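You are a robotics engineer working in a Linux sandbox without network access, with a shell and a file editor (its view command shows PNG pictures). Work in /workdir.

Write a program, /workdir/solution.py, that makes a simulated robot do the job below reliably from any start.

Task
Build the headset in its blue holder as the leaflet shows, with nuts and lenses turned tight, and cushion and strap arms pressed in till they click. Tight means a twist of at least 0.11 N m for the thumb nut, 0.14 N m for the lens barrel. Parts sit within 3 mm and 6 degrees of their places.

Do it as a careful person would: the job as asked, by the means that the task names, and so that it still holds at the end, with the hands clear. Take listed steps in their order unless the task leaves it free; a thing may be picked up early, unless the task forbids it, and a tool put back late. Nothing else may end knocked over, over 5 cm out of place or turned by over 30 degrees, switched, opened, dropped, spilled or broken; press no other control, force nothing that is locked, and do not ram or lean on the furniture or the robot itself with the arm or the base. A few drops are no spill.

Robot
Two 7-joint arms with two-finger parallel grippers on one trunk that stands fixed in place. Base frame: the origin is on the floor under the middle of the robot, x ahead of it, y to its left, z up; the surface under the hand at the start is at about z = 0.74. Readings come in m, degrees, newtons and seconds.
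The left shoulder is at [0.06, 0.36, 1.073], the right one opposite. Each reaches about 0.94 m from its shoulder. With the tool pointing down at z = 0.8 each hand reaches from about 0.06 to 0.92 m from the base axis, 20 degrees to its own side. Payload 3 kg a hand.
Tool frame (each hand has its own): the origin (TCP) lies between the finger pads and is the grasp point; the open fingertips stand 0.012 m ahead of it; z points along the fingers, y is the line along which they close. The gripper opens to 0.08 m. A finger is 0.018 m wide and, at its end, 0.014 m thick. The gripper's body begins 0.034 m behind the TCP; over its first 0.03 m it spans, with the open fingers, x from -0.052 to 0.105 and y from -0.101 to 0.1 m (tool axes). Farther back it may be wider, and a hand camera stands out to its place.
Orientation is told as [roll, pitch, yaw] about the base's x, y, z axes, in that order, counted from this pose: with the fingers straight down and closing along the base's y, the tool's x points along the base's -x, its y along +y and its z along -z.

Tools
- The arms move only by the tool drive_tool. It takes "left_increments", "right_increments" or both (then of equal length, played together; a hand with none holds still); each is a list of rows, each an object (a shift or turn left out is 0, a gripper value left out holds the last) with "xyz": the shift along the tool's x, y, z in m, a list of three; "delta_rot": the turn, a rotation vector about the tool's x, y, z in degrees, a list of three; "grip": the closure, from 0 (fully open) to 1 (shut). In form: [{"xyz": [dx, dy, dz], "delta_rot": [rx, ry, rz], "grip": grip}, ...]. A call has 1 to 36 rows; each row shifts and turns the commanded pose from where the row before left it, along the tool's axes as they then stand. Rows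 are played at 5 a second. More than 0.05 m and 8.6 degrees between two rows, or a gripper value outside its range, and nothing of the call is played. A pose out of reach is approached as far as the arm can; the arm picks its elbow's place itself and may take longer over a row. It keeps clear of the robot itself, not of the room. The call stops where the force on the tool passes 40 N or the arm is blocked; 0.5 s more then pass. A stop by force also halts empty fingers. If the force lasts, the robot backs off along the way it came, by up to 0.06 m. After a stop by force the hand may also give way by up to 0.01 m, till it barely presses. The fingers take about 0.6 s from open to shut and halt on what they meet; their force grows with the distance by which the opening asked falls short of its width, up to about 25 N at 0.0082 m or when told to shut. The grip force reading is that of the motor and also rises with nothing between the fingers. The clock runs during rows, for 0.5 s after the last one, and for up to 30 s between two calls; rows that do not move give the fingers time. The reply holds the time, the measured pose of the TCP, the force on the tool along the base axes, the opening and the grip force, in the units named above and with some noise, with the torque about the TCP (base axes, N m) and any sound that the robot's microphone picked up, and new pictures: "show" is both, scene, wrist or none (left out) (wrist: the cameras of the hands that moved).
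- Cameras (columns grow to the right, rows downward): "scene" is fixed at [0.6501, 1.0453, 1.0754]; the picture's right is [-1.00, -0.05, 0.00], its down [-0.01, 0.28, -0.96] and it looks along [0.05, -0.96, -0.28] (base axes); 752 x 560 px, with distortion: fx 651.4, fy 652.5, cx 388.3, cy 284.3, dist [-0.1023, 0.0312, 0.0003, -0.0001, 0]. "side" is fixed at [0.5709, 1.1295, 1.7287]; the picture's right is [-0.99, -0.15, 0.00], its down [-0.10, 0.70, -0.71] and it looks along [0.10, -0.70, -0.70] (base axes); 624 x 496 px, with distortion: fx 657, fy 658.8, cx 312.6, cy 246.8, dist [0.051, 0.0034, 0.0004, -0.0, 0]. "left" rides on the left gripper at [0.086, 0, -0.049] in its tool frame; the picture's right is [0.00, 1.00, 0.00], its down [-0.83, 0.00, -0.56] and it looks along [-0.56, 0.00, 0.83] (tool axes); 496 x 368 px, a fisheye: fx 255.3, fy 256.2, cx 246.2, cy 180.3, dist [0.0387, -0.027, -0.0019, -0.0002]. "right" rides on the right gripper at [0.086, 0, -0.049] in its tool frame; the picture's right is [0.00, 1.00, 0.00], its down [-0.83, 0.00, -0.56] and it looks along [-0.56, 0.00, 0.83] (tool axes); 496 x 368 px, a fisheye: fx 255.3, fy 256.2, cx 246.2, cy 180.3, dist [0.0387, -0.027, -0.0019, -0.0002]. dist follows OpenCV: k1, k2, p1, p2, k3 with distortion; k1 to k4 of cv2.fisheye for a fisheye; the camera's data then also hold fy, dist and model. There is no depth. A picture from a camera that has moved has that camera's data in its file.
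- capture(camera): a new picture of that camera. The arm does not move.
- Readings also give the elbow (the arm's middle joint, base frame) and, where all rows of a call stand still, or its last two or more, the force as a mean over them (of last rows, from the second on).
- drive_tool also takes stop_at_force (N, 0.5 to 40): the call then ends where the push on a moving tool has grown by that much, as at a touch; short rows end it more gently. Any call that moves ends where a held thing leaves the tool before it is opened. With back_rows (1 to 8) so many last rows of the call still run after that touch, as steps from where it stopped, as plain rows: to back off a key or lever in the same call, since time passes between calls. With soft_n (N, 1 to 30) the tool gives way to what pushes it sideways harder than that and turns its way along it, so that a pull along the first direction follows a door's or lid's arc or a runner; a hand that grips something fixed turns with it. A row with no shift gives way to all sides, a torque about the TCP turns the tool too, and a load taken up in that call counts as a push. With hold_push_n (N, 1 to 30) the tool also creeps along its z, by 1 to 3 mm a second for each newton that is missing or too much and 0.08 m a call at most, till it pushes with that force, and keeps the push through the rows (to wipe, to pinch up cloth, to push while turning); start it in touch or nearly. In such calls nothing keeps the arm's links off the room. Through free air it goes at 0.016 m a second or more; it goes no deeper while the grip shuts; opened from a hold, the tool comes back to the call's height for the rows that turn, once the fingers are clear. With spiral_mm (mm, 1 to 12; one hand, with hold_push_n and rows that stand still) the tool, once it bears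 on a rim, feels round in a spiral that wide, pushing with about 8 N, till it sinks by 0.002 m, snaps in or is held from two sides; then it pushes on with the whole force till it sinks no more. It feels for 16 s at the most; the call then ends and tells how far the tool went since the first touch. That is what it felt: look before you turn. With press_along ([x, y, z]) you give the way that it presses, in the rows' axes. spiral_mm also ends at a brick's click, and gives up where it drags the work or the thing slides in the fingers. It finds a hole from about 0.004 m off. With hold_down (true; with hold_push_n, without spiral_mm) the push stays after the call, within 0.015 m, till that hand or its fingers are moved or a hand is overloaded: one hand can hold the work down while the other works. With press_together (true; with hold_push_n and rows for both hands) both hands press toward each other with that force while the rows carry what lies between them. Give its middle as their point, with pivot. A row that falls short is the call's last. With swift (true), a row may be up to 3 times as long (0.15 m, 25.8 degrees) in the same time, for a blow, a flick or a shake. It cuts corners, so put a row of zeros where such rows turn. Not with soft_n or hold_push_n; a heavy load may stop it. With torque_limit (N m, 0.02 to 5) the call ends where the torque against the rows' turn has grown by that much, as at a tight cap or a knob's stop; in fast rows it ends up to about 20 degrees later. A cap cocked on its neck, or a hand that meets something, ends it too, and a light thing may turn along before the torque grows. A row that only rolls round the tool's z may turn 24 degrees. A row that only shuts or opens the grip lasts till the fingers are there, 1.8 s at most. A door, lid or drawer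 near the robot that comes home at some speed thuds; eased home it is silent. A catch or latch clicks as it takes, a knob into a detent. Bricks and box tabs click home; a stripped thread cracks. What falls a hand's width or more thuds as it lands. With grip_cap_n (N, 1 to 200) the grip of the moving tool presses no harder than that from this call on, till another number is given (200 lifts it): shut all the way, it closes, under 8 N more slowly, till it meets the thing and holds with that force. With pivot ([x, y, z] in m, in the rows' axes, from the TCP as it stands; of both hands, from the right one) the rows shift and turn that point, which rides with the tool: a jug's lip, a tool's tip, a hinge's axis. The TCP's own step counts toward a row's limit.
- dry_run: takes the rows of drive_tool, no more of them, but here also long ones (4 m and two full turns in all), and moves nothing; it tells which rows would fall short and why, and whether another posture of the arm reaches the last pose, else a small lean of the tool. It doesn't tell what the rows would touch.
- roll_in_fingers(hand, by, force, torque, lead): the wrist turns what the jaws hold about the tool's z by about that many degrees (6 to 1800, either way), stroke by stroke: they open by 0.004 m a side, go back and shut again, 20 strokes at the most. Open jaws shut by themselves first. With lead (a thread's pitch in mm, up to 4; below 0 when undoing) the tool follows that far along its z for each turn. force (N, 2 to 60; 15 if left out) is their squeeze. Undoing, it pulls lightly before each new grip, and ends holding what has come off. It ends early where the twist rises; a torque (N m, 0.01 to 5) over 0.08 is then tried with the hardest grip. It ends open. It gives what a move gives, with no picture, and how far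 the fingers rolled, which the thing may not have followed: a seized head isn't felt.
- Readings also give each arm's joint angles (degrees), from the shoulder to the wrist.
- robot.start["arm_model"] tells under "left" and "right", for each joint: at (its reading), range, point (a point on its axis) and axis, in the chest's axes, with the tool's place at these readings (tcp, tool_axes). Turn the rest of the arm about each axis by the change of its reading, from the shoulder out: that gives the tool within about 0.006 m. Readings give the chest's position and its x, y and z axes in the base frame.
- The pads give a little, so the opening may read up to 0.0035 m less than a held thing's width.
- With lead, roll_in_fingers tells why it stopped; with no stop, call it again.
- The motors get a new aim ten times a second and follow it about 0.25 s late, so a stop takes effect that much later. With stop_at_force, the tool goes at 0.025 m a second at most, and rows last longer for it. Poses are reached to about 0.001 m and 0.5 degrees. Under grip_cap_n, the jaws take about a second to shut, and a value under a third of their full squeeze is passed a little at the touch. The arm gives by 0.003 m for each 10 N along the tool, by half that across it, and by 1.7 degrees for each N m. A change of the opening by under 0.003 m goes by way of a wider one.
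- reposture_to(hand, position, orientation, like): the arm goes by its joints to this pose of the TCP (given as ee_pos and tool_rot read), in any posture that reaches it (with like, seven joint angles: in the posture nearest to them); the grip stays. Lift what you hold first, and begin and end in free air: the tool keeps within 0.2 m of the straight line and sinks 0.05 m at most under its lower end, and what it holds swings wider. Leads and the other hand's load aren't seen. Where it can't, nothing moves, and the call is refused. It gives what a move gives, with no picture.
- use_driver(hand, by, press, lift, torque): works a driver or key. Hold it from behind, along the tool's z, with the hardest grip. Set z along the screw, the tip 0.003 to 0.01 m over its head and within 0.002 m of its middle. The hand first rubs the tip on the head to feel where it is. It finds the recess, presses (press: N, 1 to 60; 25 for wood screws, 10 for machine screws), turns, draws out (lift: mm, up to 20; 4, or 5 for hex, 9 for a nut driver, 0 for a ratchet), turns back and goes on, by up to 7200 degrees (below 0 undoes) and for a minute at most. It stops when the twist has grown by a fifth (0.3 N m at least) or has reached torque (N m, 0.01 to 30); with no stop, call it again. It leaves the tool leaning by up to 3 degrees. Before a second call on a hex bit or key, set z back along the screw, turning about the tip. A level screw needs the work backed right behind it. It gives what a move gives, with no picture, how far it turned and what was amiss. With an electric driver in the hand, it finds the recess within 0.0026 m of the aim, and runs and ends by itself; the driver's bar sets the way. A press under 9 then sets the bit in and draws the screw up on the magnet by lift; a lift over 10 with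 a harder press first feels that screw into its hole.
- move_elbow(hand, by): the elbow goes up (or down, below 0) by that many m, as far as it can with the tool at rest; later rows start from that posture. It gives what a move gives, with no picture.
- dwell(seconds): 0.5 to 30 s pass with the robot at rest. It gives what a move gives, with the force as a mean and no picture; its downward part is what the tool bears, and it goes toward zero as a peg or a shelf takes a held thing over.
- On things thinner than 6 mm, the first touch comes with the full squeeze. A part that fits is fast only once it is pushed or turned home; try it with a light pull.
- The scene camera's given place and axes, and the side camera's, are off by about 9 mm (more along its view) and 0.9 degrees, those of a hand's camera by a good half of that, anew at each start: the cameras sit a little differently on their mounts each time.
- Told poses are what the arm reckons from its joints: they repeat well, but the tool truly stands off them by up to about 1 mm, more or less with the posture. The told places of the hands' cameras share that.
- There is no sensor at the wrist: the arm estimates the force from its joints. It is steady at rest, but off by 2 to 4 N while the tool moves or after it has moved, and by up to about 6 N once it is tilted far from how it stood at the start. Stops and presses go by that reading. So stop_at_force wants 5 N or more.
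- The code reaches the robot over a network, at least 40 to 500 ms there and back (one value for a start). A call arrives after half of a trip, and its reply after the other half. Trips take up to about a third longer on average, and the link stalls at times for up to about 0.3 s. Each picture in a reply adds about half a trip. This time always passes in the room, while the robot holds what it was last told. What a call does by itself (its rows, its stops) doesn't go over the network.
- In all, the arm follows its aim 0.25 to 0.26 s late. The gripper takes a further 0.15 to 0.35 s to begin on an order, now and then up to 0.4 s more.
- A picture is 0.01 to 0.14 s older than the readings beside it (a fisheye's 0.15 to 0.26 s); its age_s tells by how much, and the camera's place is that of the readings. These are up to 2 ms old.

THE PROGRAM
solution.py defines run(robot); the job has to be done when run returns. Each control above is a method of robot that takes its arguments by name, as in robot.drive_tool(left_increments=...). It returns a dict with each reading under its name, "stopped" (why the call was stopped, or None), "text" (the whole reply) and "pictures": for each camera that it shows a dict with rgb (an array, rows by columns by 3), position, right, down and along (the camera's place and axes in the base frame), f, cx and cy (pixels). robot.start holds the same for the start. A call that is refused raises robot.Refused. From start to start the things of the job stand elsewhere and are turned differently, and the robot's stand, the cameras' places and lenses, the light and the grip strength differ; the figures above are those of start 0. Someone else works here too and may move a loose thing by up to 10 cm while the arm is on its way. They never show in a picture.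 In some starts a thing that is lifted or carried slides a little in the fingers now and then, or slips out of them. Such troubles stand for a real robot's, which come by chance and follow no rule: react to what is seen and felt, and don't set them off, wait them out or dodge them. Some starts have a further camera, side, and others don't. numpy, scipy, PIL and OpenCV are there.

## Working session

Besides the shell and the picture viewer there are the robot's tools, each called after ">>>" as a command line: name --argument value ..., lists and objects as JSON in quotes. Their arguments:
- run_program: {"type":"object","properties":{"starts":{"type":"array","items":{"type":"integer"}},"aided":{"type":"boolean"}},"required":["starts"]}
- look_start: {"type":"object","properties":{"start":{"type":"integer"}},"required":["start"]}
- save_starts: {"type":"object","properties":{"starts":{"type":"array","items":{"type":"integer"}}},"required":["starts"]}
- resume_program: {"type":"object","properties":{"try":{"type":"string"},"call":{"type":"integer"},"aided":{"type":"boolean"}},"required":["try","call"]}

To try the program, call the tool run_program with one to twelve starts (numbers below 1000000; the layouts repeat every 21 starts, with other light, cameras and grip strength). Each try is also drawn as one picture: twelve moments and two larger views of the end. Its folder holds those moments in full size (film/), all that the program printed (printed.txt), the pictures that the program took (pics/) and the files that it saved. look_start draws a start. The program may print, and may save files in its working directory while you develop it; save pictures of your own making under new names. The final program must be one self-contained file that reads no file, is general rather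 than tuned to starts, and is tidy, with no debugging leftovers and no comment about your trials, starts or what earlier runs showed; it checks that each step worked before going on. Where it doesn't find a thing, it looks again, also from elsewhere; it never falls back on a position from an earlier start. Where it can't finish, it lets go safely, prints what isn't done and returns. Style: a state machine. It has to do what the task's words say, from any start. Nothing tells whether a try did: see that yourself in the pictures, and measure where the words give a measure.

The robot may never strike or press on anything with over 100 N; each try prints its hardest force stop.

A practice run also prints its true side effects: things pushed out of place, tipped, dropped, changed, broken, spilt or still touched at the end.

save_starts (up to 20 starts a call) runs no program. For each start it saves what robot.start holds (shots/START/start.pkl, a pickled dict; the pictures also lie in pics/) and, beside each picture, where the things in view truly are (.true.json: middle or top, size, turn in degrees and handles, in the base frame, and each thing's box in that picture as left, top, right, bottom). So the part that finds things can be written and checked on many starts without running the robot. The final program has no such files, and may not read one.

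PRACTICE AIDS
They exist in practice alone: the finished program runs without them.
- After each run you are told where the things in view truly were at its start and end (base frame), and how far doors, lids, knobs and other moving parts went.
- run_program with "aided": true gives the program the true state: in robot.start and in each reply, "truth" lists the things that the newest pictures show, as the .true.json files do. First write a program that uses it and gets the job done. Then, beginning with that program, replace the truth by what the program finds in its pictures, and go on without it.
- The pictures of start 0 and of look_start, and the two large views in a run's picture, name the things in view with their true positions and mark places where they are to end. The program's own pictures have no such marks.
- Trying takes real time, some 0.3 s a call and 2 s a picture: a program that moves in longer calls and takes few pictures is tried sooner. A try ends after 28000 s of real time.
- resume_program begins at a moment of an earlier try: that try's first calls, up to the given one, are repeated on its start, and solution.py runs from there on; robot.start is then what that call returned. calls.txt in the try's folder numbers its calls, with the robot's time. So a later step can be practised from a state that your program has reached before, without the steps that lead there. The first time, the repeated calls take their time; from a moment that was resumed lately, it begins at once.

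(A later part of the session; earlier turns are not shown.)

```bash
cd /workdir; wc -l src/*.py; cat src/70_job.py
```

```text
   12 src/00_head.py
   92 src/10_geometry.py
  139 src/20_shape.py
  217 src/30_models.py
  130 src/35_parts.py
  283 src/40_vision.py
  220 src/50_arm.py
  207 src/60_planning.py
  561 src/70_job.py
 1861 total
# ---------------------------------------------------------------- the job

FOUND, LIKELY = 0.3, 0.17
MOVED = 130.0
TOUCH = 8.0
STAYED, SLID, SWUNG = (0.3, 0.3, 0.3, 0.3, 0.4, 0.3), (0.7, 0.3, 3.5, 0.5, 2.5, 0.5), (1.5, 0.3, 3.5, 0.5, 11, 0.5)
NUDGES = 1.3 * np.array([(0, 0, 0), (1, 0, 0), (-1, 0, 0), (0, -1, 0), (0, 1, 0),
                         (1, -1, 0), (-1, -1, 0), (1, 1, 0), (-1, 1, 0)])
SEATED, ASKEW = (0.7, 0.7, 0.5, 0.3, 0.3, 0.7), (1.5, 1.5, 2.5, 2.0, 2.0, 2.0)
FACING_ROBOT = (-120, -60)
OUTLOOKS = (630, 420), (845, 350), (600, 140)


class Stuck(Exception):
    """The job can't go on."""


class Job:
    """The state machine: each state is a method that returns the next state."""

    def __init__(self, robot):
        readings = dict(robot.start)
        self.arms = [Arm(robot, hand, readings) for hand in ('left', 'right')]
        self.places = leaflet_places()
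        self.loose = [Part(place.kind) for place in self.places]
        self.holder_shape, self.cover_shape = holder_shape(), cover_shape()
        self.leaflet_shape, self.stand_shape, self.brink_shape = leaflet_shape(), stand_shape(), brink_shape()
        self.holder = self.stand = None
        self.views = [arm.view(readings['pictures'][arm.hand]) for arm in self.arms if arm.hand in readings['pictures']]
        self.place = self.part = self.plan = self.held = None
        self.tries = collections.Counter()

    def step(self, state):
        """Runs a state and gives the next one."""
        try:
            return state()
        except Dropped:
            return self.recover
        except Blocked:
            return self.back_off if self.plan else self.give_up
        except Stuck as why:
            print(f'Giving up: {why}.')
            return self.give_up

    def count(self, what, most):
        """Counts a try at the present place, and gives up after too many."""
        self.tries[what] += 1
        if self.tries[what] > most:
            raise Stuck(f'too many tries to {what} the {self.place.name}')
        return self.tries[what]

    # What is where.

    def assembly(self, upto=None):
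        """The holder with the parts fitted so far, or with those that come before a place."""
        places = self.places[:self.places.index(upto)] if upto else [p for p in self.places if p.filled]
        return [(self.holder_shape, self.holder)] + [(p.kind.shape, self.holder @ p.seat) for p in places]

    def things(self, without=None, upto=None):
        things = [(part.kind.shape, part.pose) for part in self.loose if part is not without and part.pose is not None]
        if self.stand is not None:
            things.append((self.stand_shape, self.stand))
        return things + ([(self.brink_shape, self.holder)] + self.assembly(upto) if self.holder is not None else [])

    def note_parts(self, views, kinds, low=BENCH_LOW, high=BENCH_HIGH, least=FOUND):
        """Takes the best sightings between two corners of the bench as the places of loose parts."""
        seen = []
        for kind in kinds:
            wanted, sure = sum(part.kind is kind for part in self.loose), []
            for view in views:
                for merit, pose in sightings(view, kind.shape, BENCH_Z, low, high, wanted + 2) if len(sure) < wanted else ():
                    seen.append((merit, kind, levelled(pose, BENCH_Z)))
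                    if merit > 0.5 and all(distance(pose, other) > 14 for other in sure):
                        sure.append(pose)
        unmatched = list(self.loose)
        for merit, kind, pose in sorted(seen, key=lambda sight: -sight[0]):
            gaps = {part: 15 if part.pose is None else distance(part.pose, pose) for part in unmatched if part.kind is kind}
            part = min(gaps, key=gaps.get, default=None)
            if part and gaps[part] < MOVED and merit > (least if gaps[part] <= 15 else 0.45):
                if room(apply(pose, [(0, 0, 1)]), self.things(part)) > 3:
                    part.pose = pose
                    unmatched.remove(part)

    def sight_assembly(self, view, others):
        """Corrects the headset's pose, which has some play in the holder, by its outermost parts."""
        housing = next(index for index, place in enumerate(self.places) if place.name == 'visor housing')
        things = [(self.cover_shape, self.holder)] + self.assembly()[1:]
        fit = align(view, things[housing + 1:] or things, self.holder, (1.2, 1.2, 0.5, 0.08, 0.08, 0.5), others)
        holder = levelled(fit.change @ self.holder, BENCH_Z)
        if fit.count > 180 and fit.support > (0.3 if distance(holder, self.holder) < 1.5 else 0.42):
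            self.plan = self.plan._replace(goal=holder @ inverse(self.holder) @ self.plan.goal)
            self.holder = holder

    def sight_load(self, view):
        """Corrects how the part sits in the fingers, where it may have slid."""
        shape, pose = self.part.kind.shape, view.tool @ self.held
        across = unit(np.cross(view.tool[:3, 1], UP))
        about = frame(np.stack([across, view.tool[:3, 1], np.cross(across, view.tool[:3, 1])], 1), view.tool[:3, 3])
        stayed, slid, swung = (align(view, [(shape, pose)], about, sigma, self.assembly()) for sigma in (STAYED, SLID, SWUNG))
        fit = slid if slid.support > stayed.support + 0.06 else stayed
        fit = swung if swung.support > fit.support + 0.1 else fit
        self.held = inverse(view.tool) @ fit.change @ pose

    def sight_both(self):
        view = self.plan.arm.look()
        self.sight_load(view)
        self.sight_assembly(view, [(self.part.kind.shape, view.tool @ self.held)])

    # Getting about.

    def clear_way(self, arm, goal, opening):
        """The poses that lead over all things toward a goal. A load is kept low, so that it can't fall far."""
        start, loaded = arm.pose, self.held is not None
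        things = self.things(self.part if loaded else None)
        points, radii = gripper_balls(round(opening))
        if loaded:
            load = apply(self.held, solid_points(self.part.kind.shape))
            points, radii = np.r_[points, load], np.r_[radii, np.zeros(len(load))]
        floor = BENCH_Z + (14 if distance(start, goal) < 60 else 26 if loaded else 65)

        def lowest(pose):
            there = apply(pose, points)
            least = floor - there[:, 2].min()
            for lift in (least if loaded else max(least, 0)) + np.arange(0, 260, 6):
                if room(there + [0, 0, lift], things, radii, 10) > 9:
                    break
            return pose[2, 3] + lift

        way = arm.arc(start, goal, 3)
        heights = np.array([lowest(pose) for pose in way])
        heights[[0, -1]] = np.maximum(heights[[0, -1]], [start[2, 3], goal[2, 3]])
        heights = np.minimum(np.maximum.accumulate(heights), np.maximum.accumulate(heights[::-1])[::-1])
        return [raised(pose, z - pose[2, 3]) for pose, z in zip(way[::3], ndimage.maximum_filter1d(heights, 7)[::3])]

    def travel(self, arm, goal, opening=None, afresh=False):
        """Goes up, across and down to a pose."""
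        start, way = arm.pose, self.clear_way(arm, goal, max(arm.width, opening or 0))
        rise = straight(start, way[0], 18) + way[:1] if distance(start, way[0]) > 1 else []
        across = [pose for a, b in itertools.pairwise(way) for pose in straight(a, b, 45, 8.2)]
        sink = way[-1:] + straight(way[-1], goal, 18) if distance(way[-1], goal) > 0.1 else []
        grips = {len(rise): opening} if opening is not None and abs(opening - arm.width) > 3 else None
        stopped = arm.follow(rise + across + (sink + [goal] if self.held is None else []), grips)
        if arm.tangled and not afresh:
            arm.untangle()
            return self.travel(arm, goal, opening, True)
        arm.settle()
        if sink and self.held is not None and not stopped:
            stopped = arm.move(goal, 5, stop_at_force=1.5 * TOUCH)
        if stopped and distance(arm.pose, goal) > 8:
            raise Blocked()

    def make_way(self, arm):
        """Sends the other arm to rest."""
        for other in self.arms:
            if other is not arm and distance(other.pose, other.rest) > 20:
                self.travel(other, other.rest)

    def look_at(self, arm, target, yaw, gap, tilts=(15, 0, -15, 30, -30)):
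        """A view of a point from a side and a distance that the arm can manage, or None."""
        for farther, tilt in itertools.product((0, 60, 120), tilts):
            pose = arm.viewpoint(np.array(target, float), yaw, tilt, gap + farther)
            if strain(arm, pose, 0) < 1 and gripper_room(pose, WIDEST, self.things(), 21) > 20:
                with contextlib.suppress(Blocked):
                    self.make_way(arm)
                    self.travel(arm, pose, WIDEST)
                    return arm.look()
                arm.rise(30)
        return None

    def overlook(self, arm, yaw):
        """Views of an arm's half of the bench."""
        middle = 0 if self.holder is None else self.holder[1, 3]
        return list(filter(None, (self.look_at(arm, (x, middle + arm.side * y, BENCH_Z), yaw, 300) for x, y in OUTLOOKS)))

    # The states that find things.

    def find_holder(self):
        views = self.views
        for arm in self.arms + [None]:
            seen = [sight for view in views for sight in
                    sightings(view, self.holder_shape, BENCH_Z, count=1, sigma=(4, 4, 4, 0.5, 0.5, 3))]
            merit, pose = max(seen, key=lambda sight: sight.merit, default=(0, None))
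            if merit > FOUND:
                self.holder = levelled(pose, BENCH_Z)
                for each in self.arms:
                    each.covers = self.assembly()
                return self.survey
            views = self.overlook(arm, 0) if arm else []
        raise Stuck('the holder was not found')

    def survey(self):
        """Learns how each camera sits from views of the holder, and finds the parts."""
        wide, close = [], []
        for arm in self.arms[::-1]:
            outlooks, views = self.overlook(arm, 0), []
            for gaps in (220, 160), (160, 220):
                views += filter(None, (self.look_at(arm, self.holder[:3, 3], arm.side * yaw, gap)
                                       for yaw, gap in zip((0, 50, -20, -65, -185, -130), itertools.cycle(gaps))))
                if (holder := calibrate(arm, views, self.holder_shape, self.holder)) is not None:
                    break
            else:
                raise Stuck(f'the {arm.hand} camera does not show the holder well enough')
            self.holder = holder
            for view in outlooks:
                view.remount(arm.mount)
            wide, close = wide + outlooks, close + views
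        self.views = []
        self.note_parts(wide + close, dict.fromkeys(part.kind for part in self.loose))
        return self.find_leaflet

    def find_leaflet(self):
        """Finds the leaflet, which the hands have to keep clear of."""
        behind = self.holder @ placed(0, 190)
        low, high = behind[:2, 3] - [100, 250], behind[:2, 3] + [120, 250]
        for arm, yaw in itertools.product(self.arms, (0, 180)):
            view = self.look_at(arm, behind[:3, 3] + [0, 0, 50], yaw, 380, (-10, -25) if yaw == 0 else (50, 40))
            seen = sightings(view, self.leaflet_shape, BENCH_Z, low, high, 2, yaws=FACING_ROBOT) if view else []
            if seen and seen[0].merit > FOUND:
                self.stand = seen[0].pose @ LEAN
                return self.choose
        self.stand = behind @ LEAN
        return self.choose

    def search(self):
        """Looks over the whole bench for a part that the next place needs."""
        kind = self.place.kind
        least = FOUND if self.count('find', 4) == 1 else LIKELY
        for yaw, arm in itertools.product((0, 180), self.arms):
            self.note_parts(self.overlook(arm, yaw), [kind], least=least)
            if any(part.kind is kind and part.pose is not None for part in self.loose):
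                break
        return self.choose

    def relocate(self):
        """Looks from farther off at the surroundings of where the part was last seen."""
        arm, part = self.plan.arm, self.part
        spot, part.pose = part.pose[:2, 3], None
        for turned, least in (0, FOUND), (60, FOUND), (-60, LIKELY):
            view = self.look_at(arm, (*spot, BENCH_Z), arm.twist(arm.pose)[0] + turned, 240) or arm.look()
            self.note_parts([view], dict.fromkeys(other.kind for other in self.loose), spot - MOVED, spot + MOVED, least)
            if part.pose is not None:
                break
        return self.choose

    # The states that move a part.

    def choose(self):
        """Settles which part moves next, and how."""
        place = next((place for place in self.places if not place.filled), None)
        if place is None:
            return self.finish
        if place is not self.place:
            self.place, self.tries = place, collections.Counter()
        self.count('fetch', 24)
        if any(self.plan_ahead(part) for part in self.loose):
            return self.approach
        parts = [part for part in self.loose if part.kind is place.kind and part.pose is not None]
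        if not parts:
            return self.search
        plans = [(plan_move(self.arms, part, self.holder @ place.seat, self.things(part)), part) for part in parts]
        plans = [(plan, part) for plan, part in plans if plan]
        if plans:
            self.plan, self.part = min(plans, key=lambda option: option[0].cost + 2 * (not option[0].final))
            return self.approach
        raise Stuck(f'no hand can take the {place.kind.name}')

    def plan_ahead(self, part):
        """Plans to move a part away now if the growing headset would keep the hands from it."""
        if part.pose is None or part.kind is self.place.kind or distance(part.pose, self.holder) > 230:
            return False
        place = [place for place in self.places if place.kind is part.kind][-1]
        if within_grasp(self.arms, part, self.assembly(place)):
            return False
        things = self.things(part)
        holds = pick_holds(self.arms, part, things)
        plan = staged_plan(self.arms, holds, part, self.holder @ place.seat, things, self.things(part, place))
        if plan:
            self.plan, self.part = plan, part
        return plan is not None

    def approach(self):
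        """Brings the open hand over the part and looks whether it still lies there."""
        arm, part = self.plan.arm, self.part
        self.make_way(arm)
        self.travel(arm, raised(part.pose @ self.plan.grasp.pose, LOOK_HEIGHT), self.plan.opening)
        view, shape, was, others = arm.look(), part.kind.shape, part.pose, self.things(part)
        fit = align(view, [(shape, was)], was, lying(shape, 1.5), others)
        if fit.support < 0.6:
            wide = align(view, [(shape, was)], was, lying(shape, 6.0), others)
            fit = wide if wide.support > fit.support + 0.08 else fit
        pose = fit.change @ was
        if fit.support < 0.55 and fit.support * view.colour_match(shape, pose, others) < LIKELY:
            part.distrust(self.plan.grasp)
            return self.relocate
        part.pose = levelled(pose, BENCH_Z) if was[2, 3] < BENCH_Z + 1 else pose
        return self.pick if distance(was, pose) < 4 else self.choose

    def pick(self):
        """Takes the part and measures how it sits in the fingers."""
        arm, part, grasp = self.plan.arm, self.part, self.plan.grasp
        tool = part.pose @ grasp.pose
        arm.move(raised(tool, 22))
        arm.move(tool, 4, stop_at_force=TOUCH)
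        if arm.pose[2, 3] < tool[2, 3] + 2:
            arm.set_opening(0)
            if -(4 if grasp.firm else 20) < arm.width - grasp.width < 2 and arm.width > 1:
                doubt = (0.8, 0.8, 0.15, 0.1, 0.1, 2) if grasp.firm else (8, 8, 0.15, 0.1, 0.1, 15)
                merit, pose = sighting(arm.look(), part.kind.shape, part.pose, doubt, self.things(part))
                self.held, arm.load_width = inverse(arm.pose) @ (pose if merit > 0.12 else part.pose), arm.width
                return self.carry if self.plan.final else self.set_down
            arm.set_opening(self.plan.opening)
        part.distrust(grasp)
        arm.rise(LOOK_HEIGHT)
        return self.relocate

    def let_go(self):
        """Stops pushing, so that the fingers won't sink beside the part, and opens them."""
        arm = self.plan.arm
        arm.move(raised(arm.pose, 0.2))
        self.part.pose, self.held = arm.pose @ self.held, None
        opening = max(arm.width, self.plan.grasp.width) + RELEASE_GAP
        roomy = gripper_room(raised(arm.pose, 1), opening + RELEASE_GAP, self.things(self.part)) > 1
        arm.set_opening(opening + RELEASE_GAP * roomy)

    def set_down(self):
        """Lays the part on the free spot."""
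        arm = self.plan.arm
        tool = self.plan.goal @ inverse(self.held)
        self.travel(arm, raised(tool, 18))
        arm.move(raised(tool, -1), 3, stop_at_force=TOUCH)
        self.let_go()
        self.part.pose = levelled(self.part.pose, BENCH_Z)
        self.part.moves += 1
        arm.rise(LOOK_HEIGHT)
        return self.choose

    def put_back(self):
        """Takes the part in the fingers to a free spot."""
        arm, part = self.plan.arm, self.part
        hold = Hold(0.0, arm, self.plan.grasp, self.plan.opening)
        plan = plan_to_spot([hold], part.kind, arm.pose[:2, 3] - [150, 0], self.things(part))
        if plan is None:
            raise Stuck(f'there is no room to lay the {part.kind.name} down')
        self.plan = plan
        return self.set_down

    def carry(self):
        """Brings the part over its seat. A big one would hide the headset, so it halts beside it for a look."""
        arm, kind = self.plan.arm, self.part.kind
        if kind.shape.radius > 50:
            self.travel(arm, shifted(self.over_seat(kind.hover + 30), -90 * self.holder[:3, 1]))
            self.sight_both()
            if self.swung():
                return self.put_back
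        self.travel(arm, self.over_seat(kind.hover + 8))
        return self.insert

    # The states that fit a part.

    def over_seat(self, height):
        """The tool's pose that holds the part at a height over its seat."""
        return raised(self.plan.goal @ inverse(self.held), height)

    def short_of_seat(self):
        """How far the part in the fingers stands over where it should bear."""
        return (self.plan.arm.pose @ self.held)[2, 3] - self.plan.goal[2, 3] - self.part.kind.proud

    def swung(self):
        """Whether the part has turned in the fingers too far to be fitted."""
        return tilt_of(self.held @ self.plan.grasp.pose) > (4.5 if self.part.kind.thread else 8)

    def lower(self, tool):
        """Lowers the part until it bears; where it catches, eases it in with small circles."""
        arm, proud, before = self.plan.arm, self.part.kind.proud, math.inf
        arm.move(raised(tool, -2), 2, stop_at_force=TOUCH)
        while 1.3 < (short := self.short_of_seat()) < before - 1:
            pressed, before = raised(tool, proud + short - 2), short
            ring = [shifted(pressed, [radius * math.cos(angle), radius * math.sin(angle), 0])
                    for radius, angle in zip(np.linspace(0.6, 2.0, 15), np.arange(15) * np.pi / 3)]
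            arm.follow(ring + [pressed], stop_at_force=2.5 * TOUCH)
            tool = shifted(tool, (arm.pose - tool)[:3, 3] * [1, 1, 0])
            arm.move(raised(tool, proud + self.short_of_seat() + 0.5))
            arm.move(raised(tool, -2), 2, stop_at_force=TOUCH)

    def takes_both_studs(self, tool):
        """Lowers a part that rocks in the fingers just past the studs' tips, and looks if it stays level."""
        arm = self.plan.arm
        arm.move(raised(tool, self.part.kind.hover - 7), 1.5, stop_at_force=TOUCH)
        self.sight_load(arm.look())
        return tilt_of(arm.pose @ self.held) < 1.5 and self.short_of_seat() < self.part.kind.hover - 5

    def insert(self):
        """Lines the part up with its seat by sight and lowers it in; each new try aims a little aside."""
        arm, kind = self.plan.arm, self.part.kind
        tries = self.count('insert', 3 * len(NUDGES)) % len(NUDGES)
        arm.settle()
        self.sight_both()
        if self.swung():
            return self.put_back
        tool = shifted(self.over_seat(0), NUDGES[tries - 1] @ self.holder[:3, :3].T)
        arm.move(raised(tool, kind.hover))
        arm.clicked = False
        if not kind.rocks or self.takes_both_studs(tool):
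            self.lower(tool)
            self.sight_both()
            if 1.3 < self.short_of_seat() < 6:
                self.lower(self.over_seat(0))
        if self.short_of_seat() > 1.8:
            arm.move(raised(arm.pose, tool[2, 3] + kind.hover + 8 - arm.pose[2, 3]), 4)
            if tries:
                return self.insert if tries % 5 else self.carry
            self.part.distrust(self.plan.grasp)
            return self.put_back
        if kind.proud:
            return self.screw if kind.thread else self.click
        self.let_go()
        return self.inspect

    def height_on_thread(self, expected):
        """How far the part is seen to stand over its seat."""
        goal = self.plan.goal
        fit = align(self.plan.arm.look(), [(self.part.kind.shape, raised(goal, expected))], goal,
                    (0.5, 0.5, 1.5, 0.05, 0.05, 0.01), self.assembly())
        return expected + apply(fit.change, goal[:3, 3])[2] - goal[2, 3]

    def stroke_range(self):
        """The pose where a stroke begins on the seated part, and the stroke's angle."""
        tool = raised(self.plan.goal @ self.plan.grasp.pose, 1.0)
        back, forth = free_roll(self.plan.arm, tool, self.plan.grasp.width, self.assembly())
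        return tool @ placed(yaw=back), forth - back

    def screw(self):
        """Starts the part on its thread."""
        arm, thread = self.plan.arm, self.part.kind.thread
        start, angle = self.stroke_range()
        ahead = angle - arm.twist(start)[0] + arm.twist(arm.pose)[0]
        arm.move(raised(arm.pose, -0.5))
        self.part.pose, self.held, arm.load_width = self.plan.goal, None, None
        arm.drive(rolls(min(ahead, 0.7 * thread.angle)))
        return self.run_down if thread.angle > 2 * angle else self.tighten

    def run_down(self):
        """Runs the part down a long thread with light strokes of the wrist, and ends with a firm one."""
        arm, kind = self.plan.arm, self.part.kind
        loose, light = self.plan.grasp.width + RELEASE_GAP, self.plan.grasp.width - 2
        start, angle = self.stroke_range()
        advance, height = kind.proud * angle / kind.thread.angle, kind.proud
        for _ in range(4):
            count, was = max(2, round(height / advance)), height
            for _ in range(count):
                height = max(0, height - advance)
                arm.stroke(raised(start, max(0, height - 1)), loose, angle, light)
            height = self.height_on_thread(height)
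            if height < 0.4 or height > was - count * advance / 3:
                break
        arm.stroke(start, loose, angle, 0)
        return self.tighten

    def tighten(self):
        """Turns the part on until the wrist feels the twist that it needs."""
        arm, thread, loose = self.plan.arm, self.part.kind.thread, self.plan.grasp.width + RELEASE_GAP
        start, angle = self.stroke_range()
        if self.count('tighten', 16) % 4 == 0 and thread.angle > 2 * angle:
            arm.stroke(start, loose, angle, 0)
        arm.stroke(start @ placed(yaw=max(0, angle - 75) / 2), loose)
        reply = arm.call('roll_in_fingers', hand=arm.hand, by=55, force=25, torque=thread.torque)
        return self.inspect if 'rose to the torque' in reply['text'] else self.tighten

    def click(self):
        """Presses the part in with the grip until it clicks."""
        arm = self.plan.arm
        if not arm.clicked:
            resting = arm.aim
            arm.move(raised(resting, -8), 2)
            arm.move(resting, 4)
        self.let_go()
        return self.inspect if arm.clicked else self.press

    def press(self):
        """Presses on the part from above with the fingertips."""
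        tries = self.count('press in', 3)
        self.plan.arm.rise(40)
        self.part.pose = self.plan.goal
        ways = [(strain(arm, self.holder @ way.pose, 25) + way.cost + (arm is not self.plan.arm), arm, way)
                for arm in self.arms for way in self.place.presses]
        _, arm, way = min(ways, key=lambda option: option[0])
        tool = self.holder @ way.pose
        self.plan = self.plan._replace(arm=arm)
        self.make_way(arm)
        self.travel(arm, raised(tool, 20), way.width)
        arm.set_opening(way.width)
        arm.clicked = False
        arm.move(raised(tool, -14), 2, stop_at_force=15 + 6 * tries)
        return self.inspect if arm.clicked else self.press

    def inspect(self):
        """Looks whether the part sits in its place, if need be from more sides; else it is loose again."""
        arm, part, shape = self.plan.arm, self.part, self.part.kind.shape
        arm.rise(40)
        yaw = arm.twist(arm.pose)[0]
        for turned in 0, 50, -50:
            view = turned and self.look_at(arm, self.plan.goal[:3, 3], yaw + turned, 140) or arm.look()
            self.sight_assembly(view, [(shape, self.plan.goal)])
            goal, others = self.plan.goal, self.assembly()
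            seated, askew = (align(view, [(shape, goal)], goal, sigma, others) for sigma in (SEATED, ASKEW))
            points = apply(goal, solid_points(shape))
            off = (apply(askew.change, points) - points)[:, 2].max()
            if not part.kind.proud and off > 2.5 and askew.support > max(0.5, seated.support + 0.12):
                self.count('seat', 4)
                part.pose = askew.change @ goal
                return self.choose
            colours = 1 if part.kind.proud else view.colour_match(shape, goal, others, fitted=True)
            if seated.support > 0.65 or seated.support * colours > LIKELY:
                self.place.filled = True
                self.loose.remove(part)
                return self.choose
        return self.relocate

    # The states after a mishap, and the last ones.

    def recover(self):
        """Goes on after the part has slipped out of the fingers."""
        arm = self.plan.arm
        self.part.pose, self.held = arm.pose @ self.held, None
        arm.rise(30)
        return self.relocate

    def back_off(self):
        """Goes on after an arm was stopped on its way."""
        self.count('reach', 6)
        for arm in self.arms:
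            if distance(arm.pose, arm.rest) > 20:
                arm.rise(40)
        if self.part in self.loose:
            self.part.distrust(self.plan.grasp)
        return self.choose if self.held is None else self.put_back

    def give_up(self):
        """Lays down what a hand holds, and opens the fingers."""
        with contextlib.suppress(Blocked, Dropped, Stuck):
            if self.held is not None:
                self.put_back()
                self.set_down()
            elif self.plan:
                self.plan.arm.set_opening(self.plan.opening)
        return self.finish

    def finish(self):
        """Takes the hands clear and tells what isn't done."""
        for arm in self.arms:
            with contextlib.suppress(Blocked, Dropped):
                self.travel(arm, arm.rest)
        missing = [place.name for place in self.places if not place.filled]
        print('Not fitted: ' + ', '.join(missing) + '.' if missing else 'The headset is built.')


def run(robot):
    job = Job(robot)
    state = job.find_holder
    while state:
        state = job.step(state)
```

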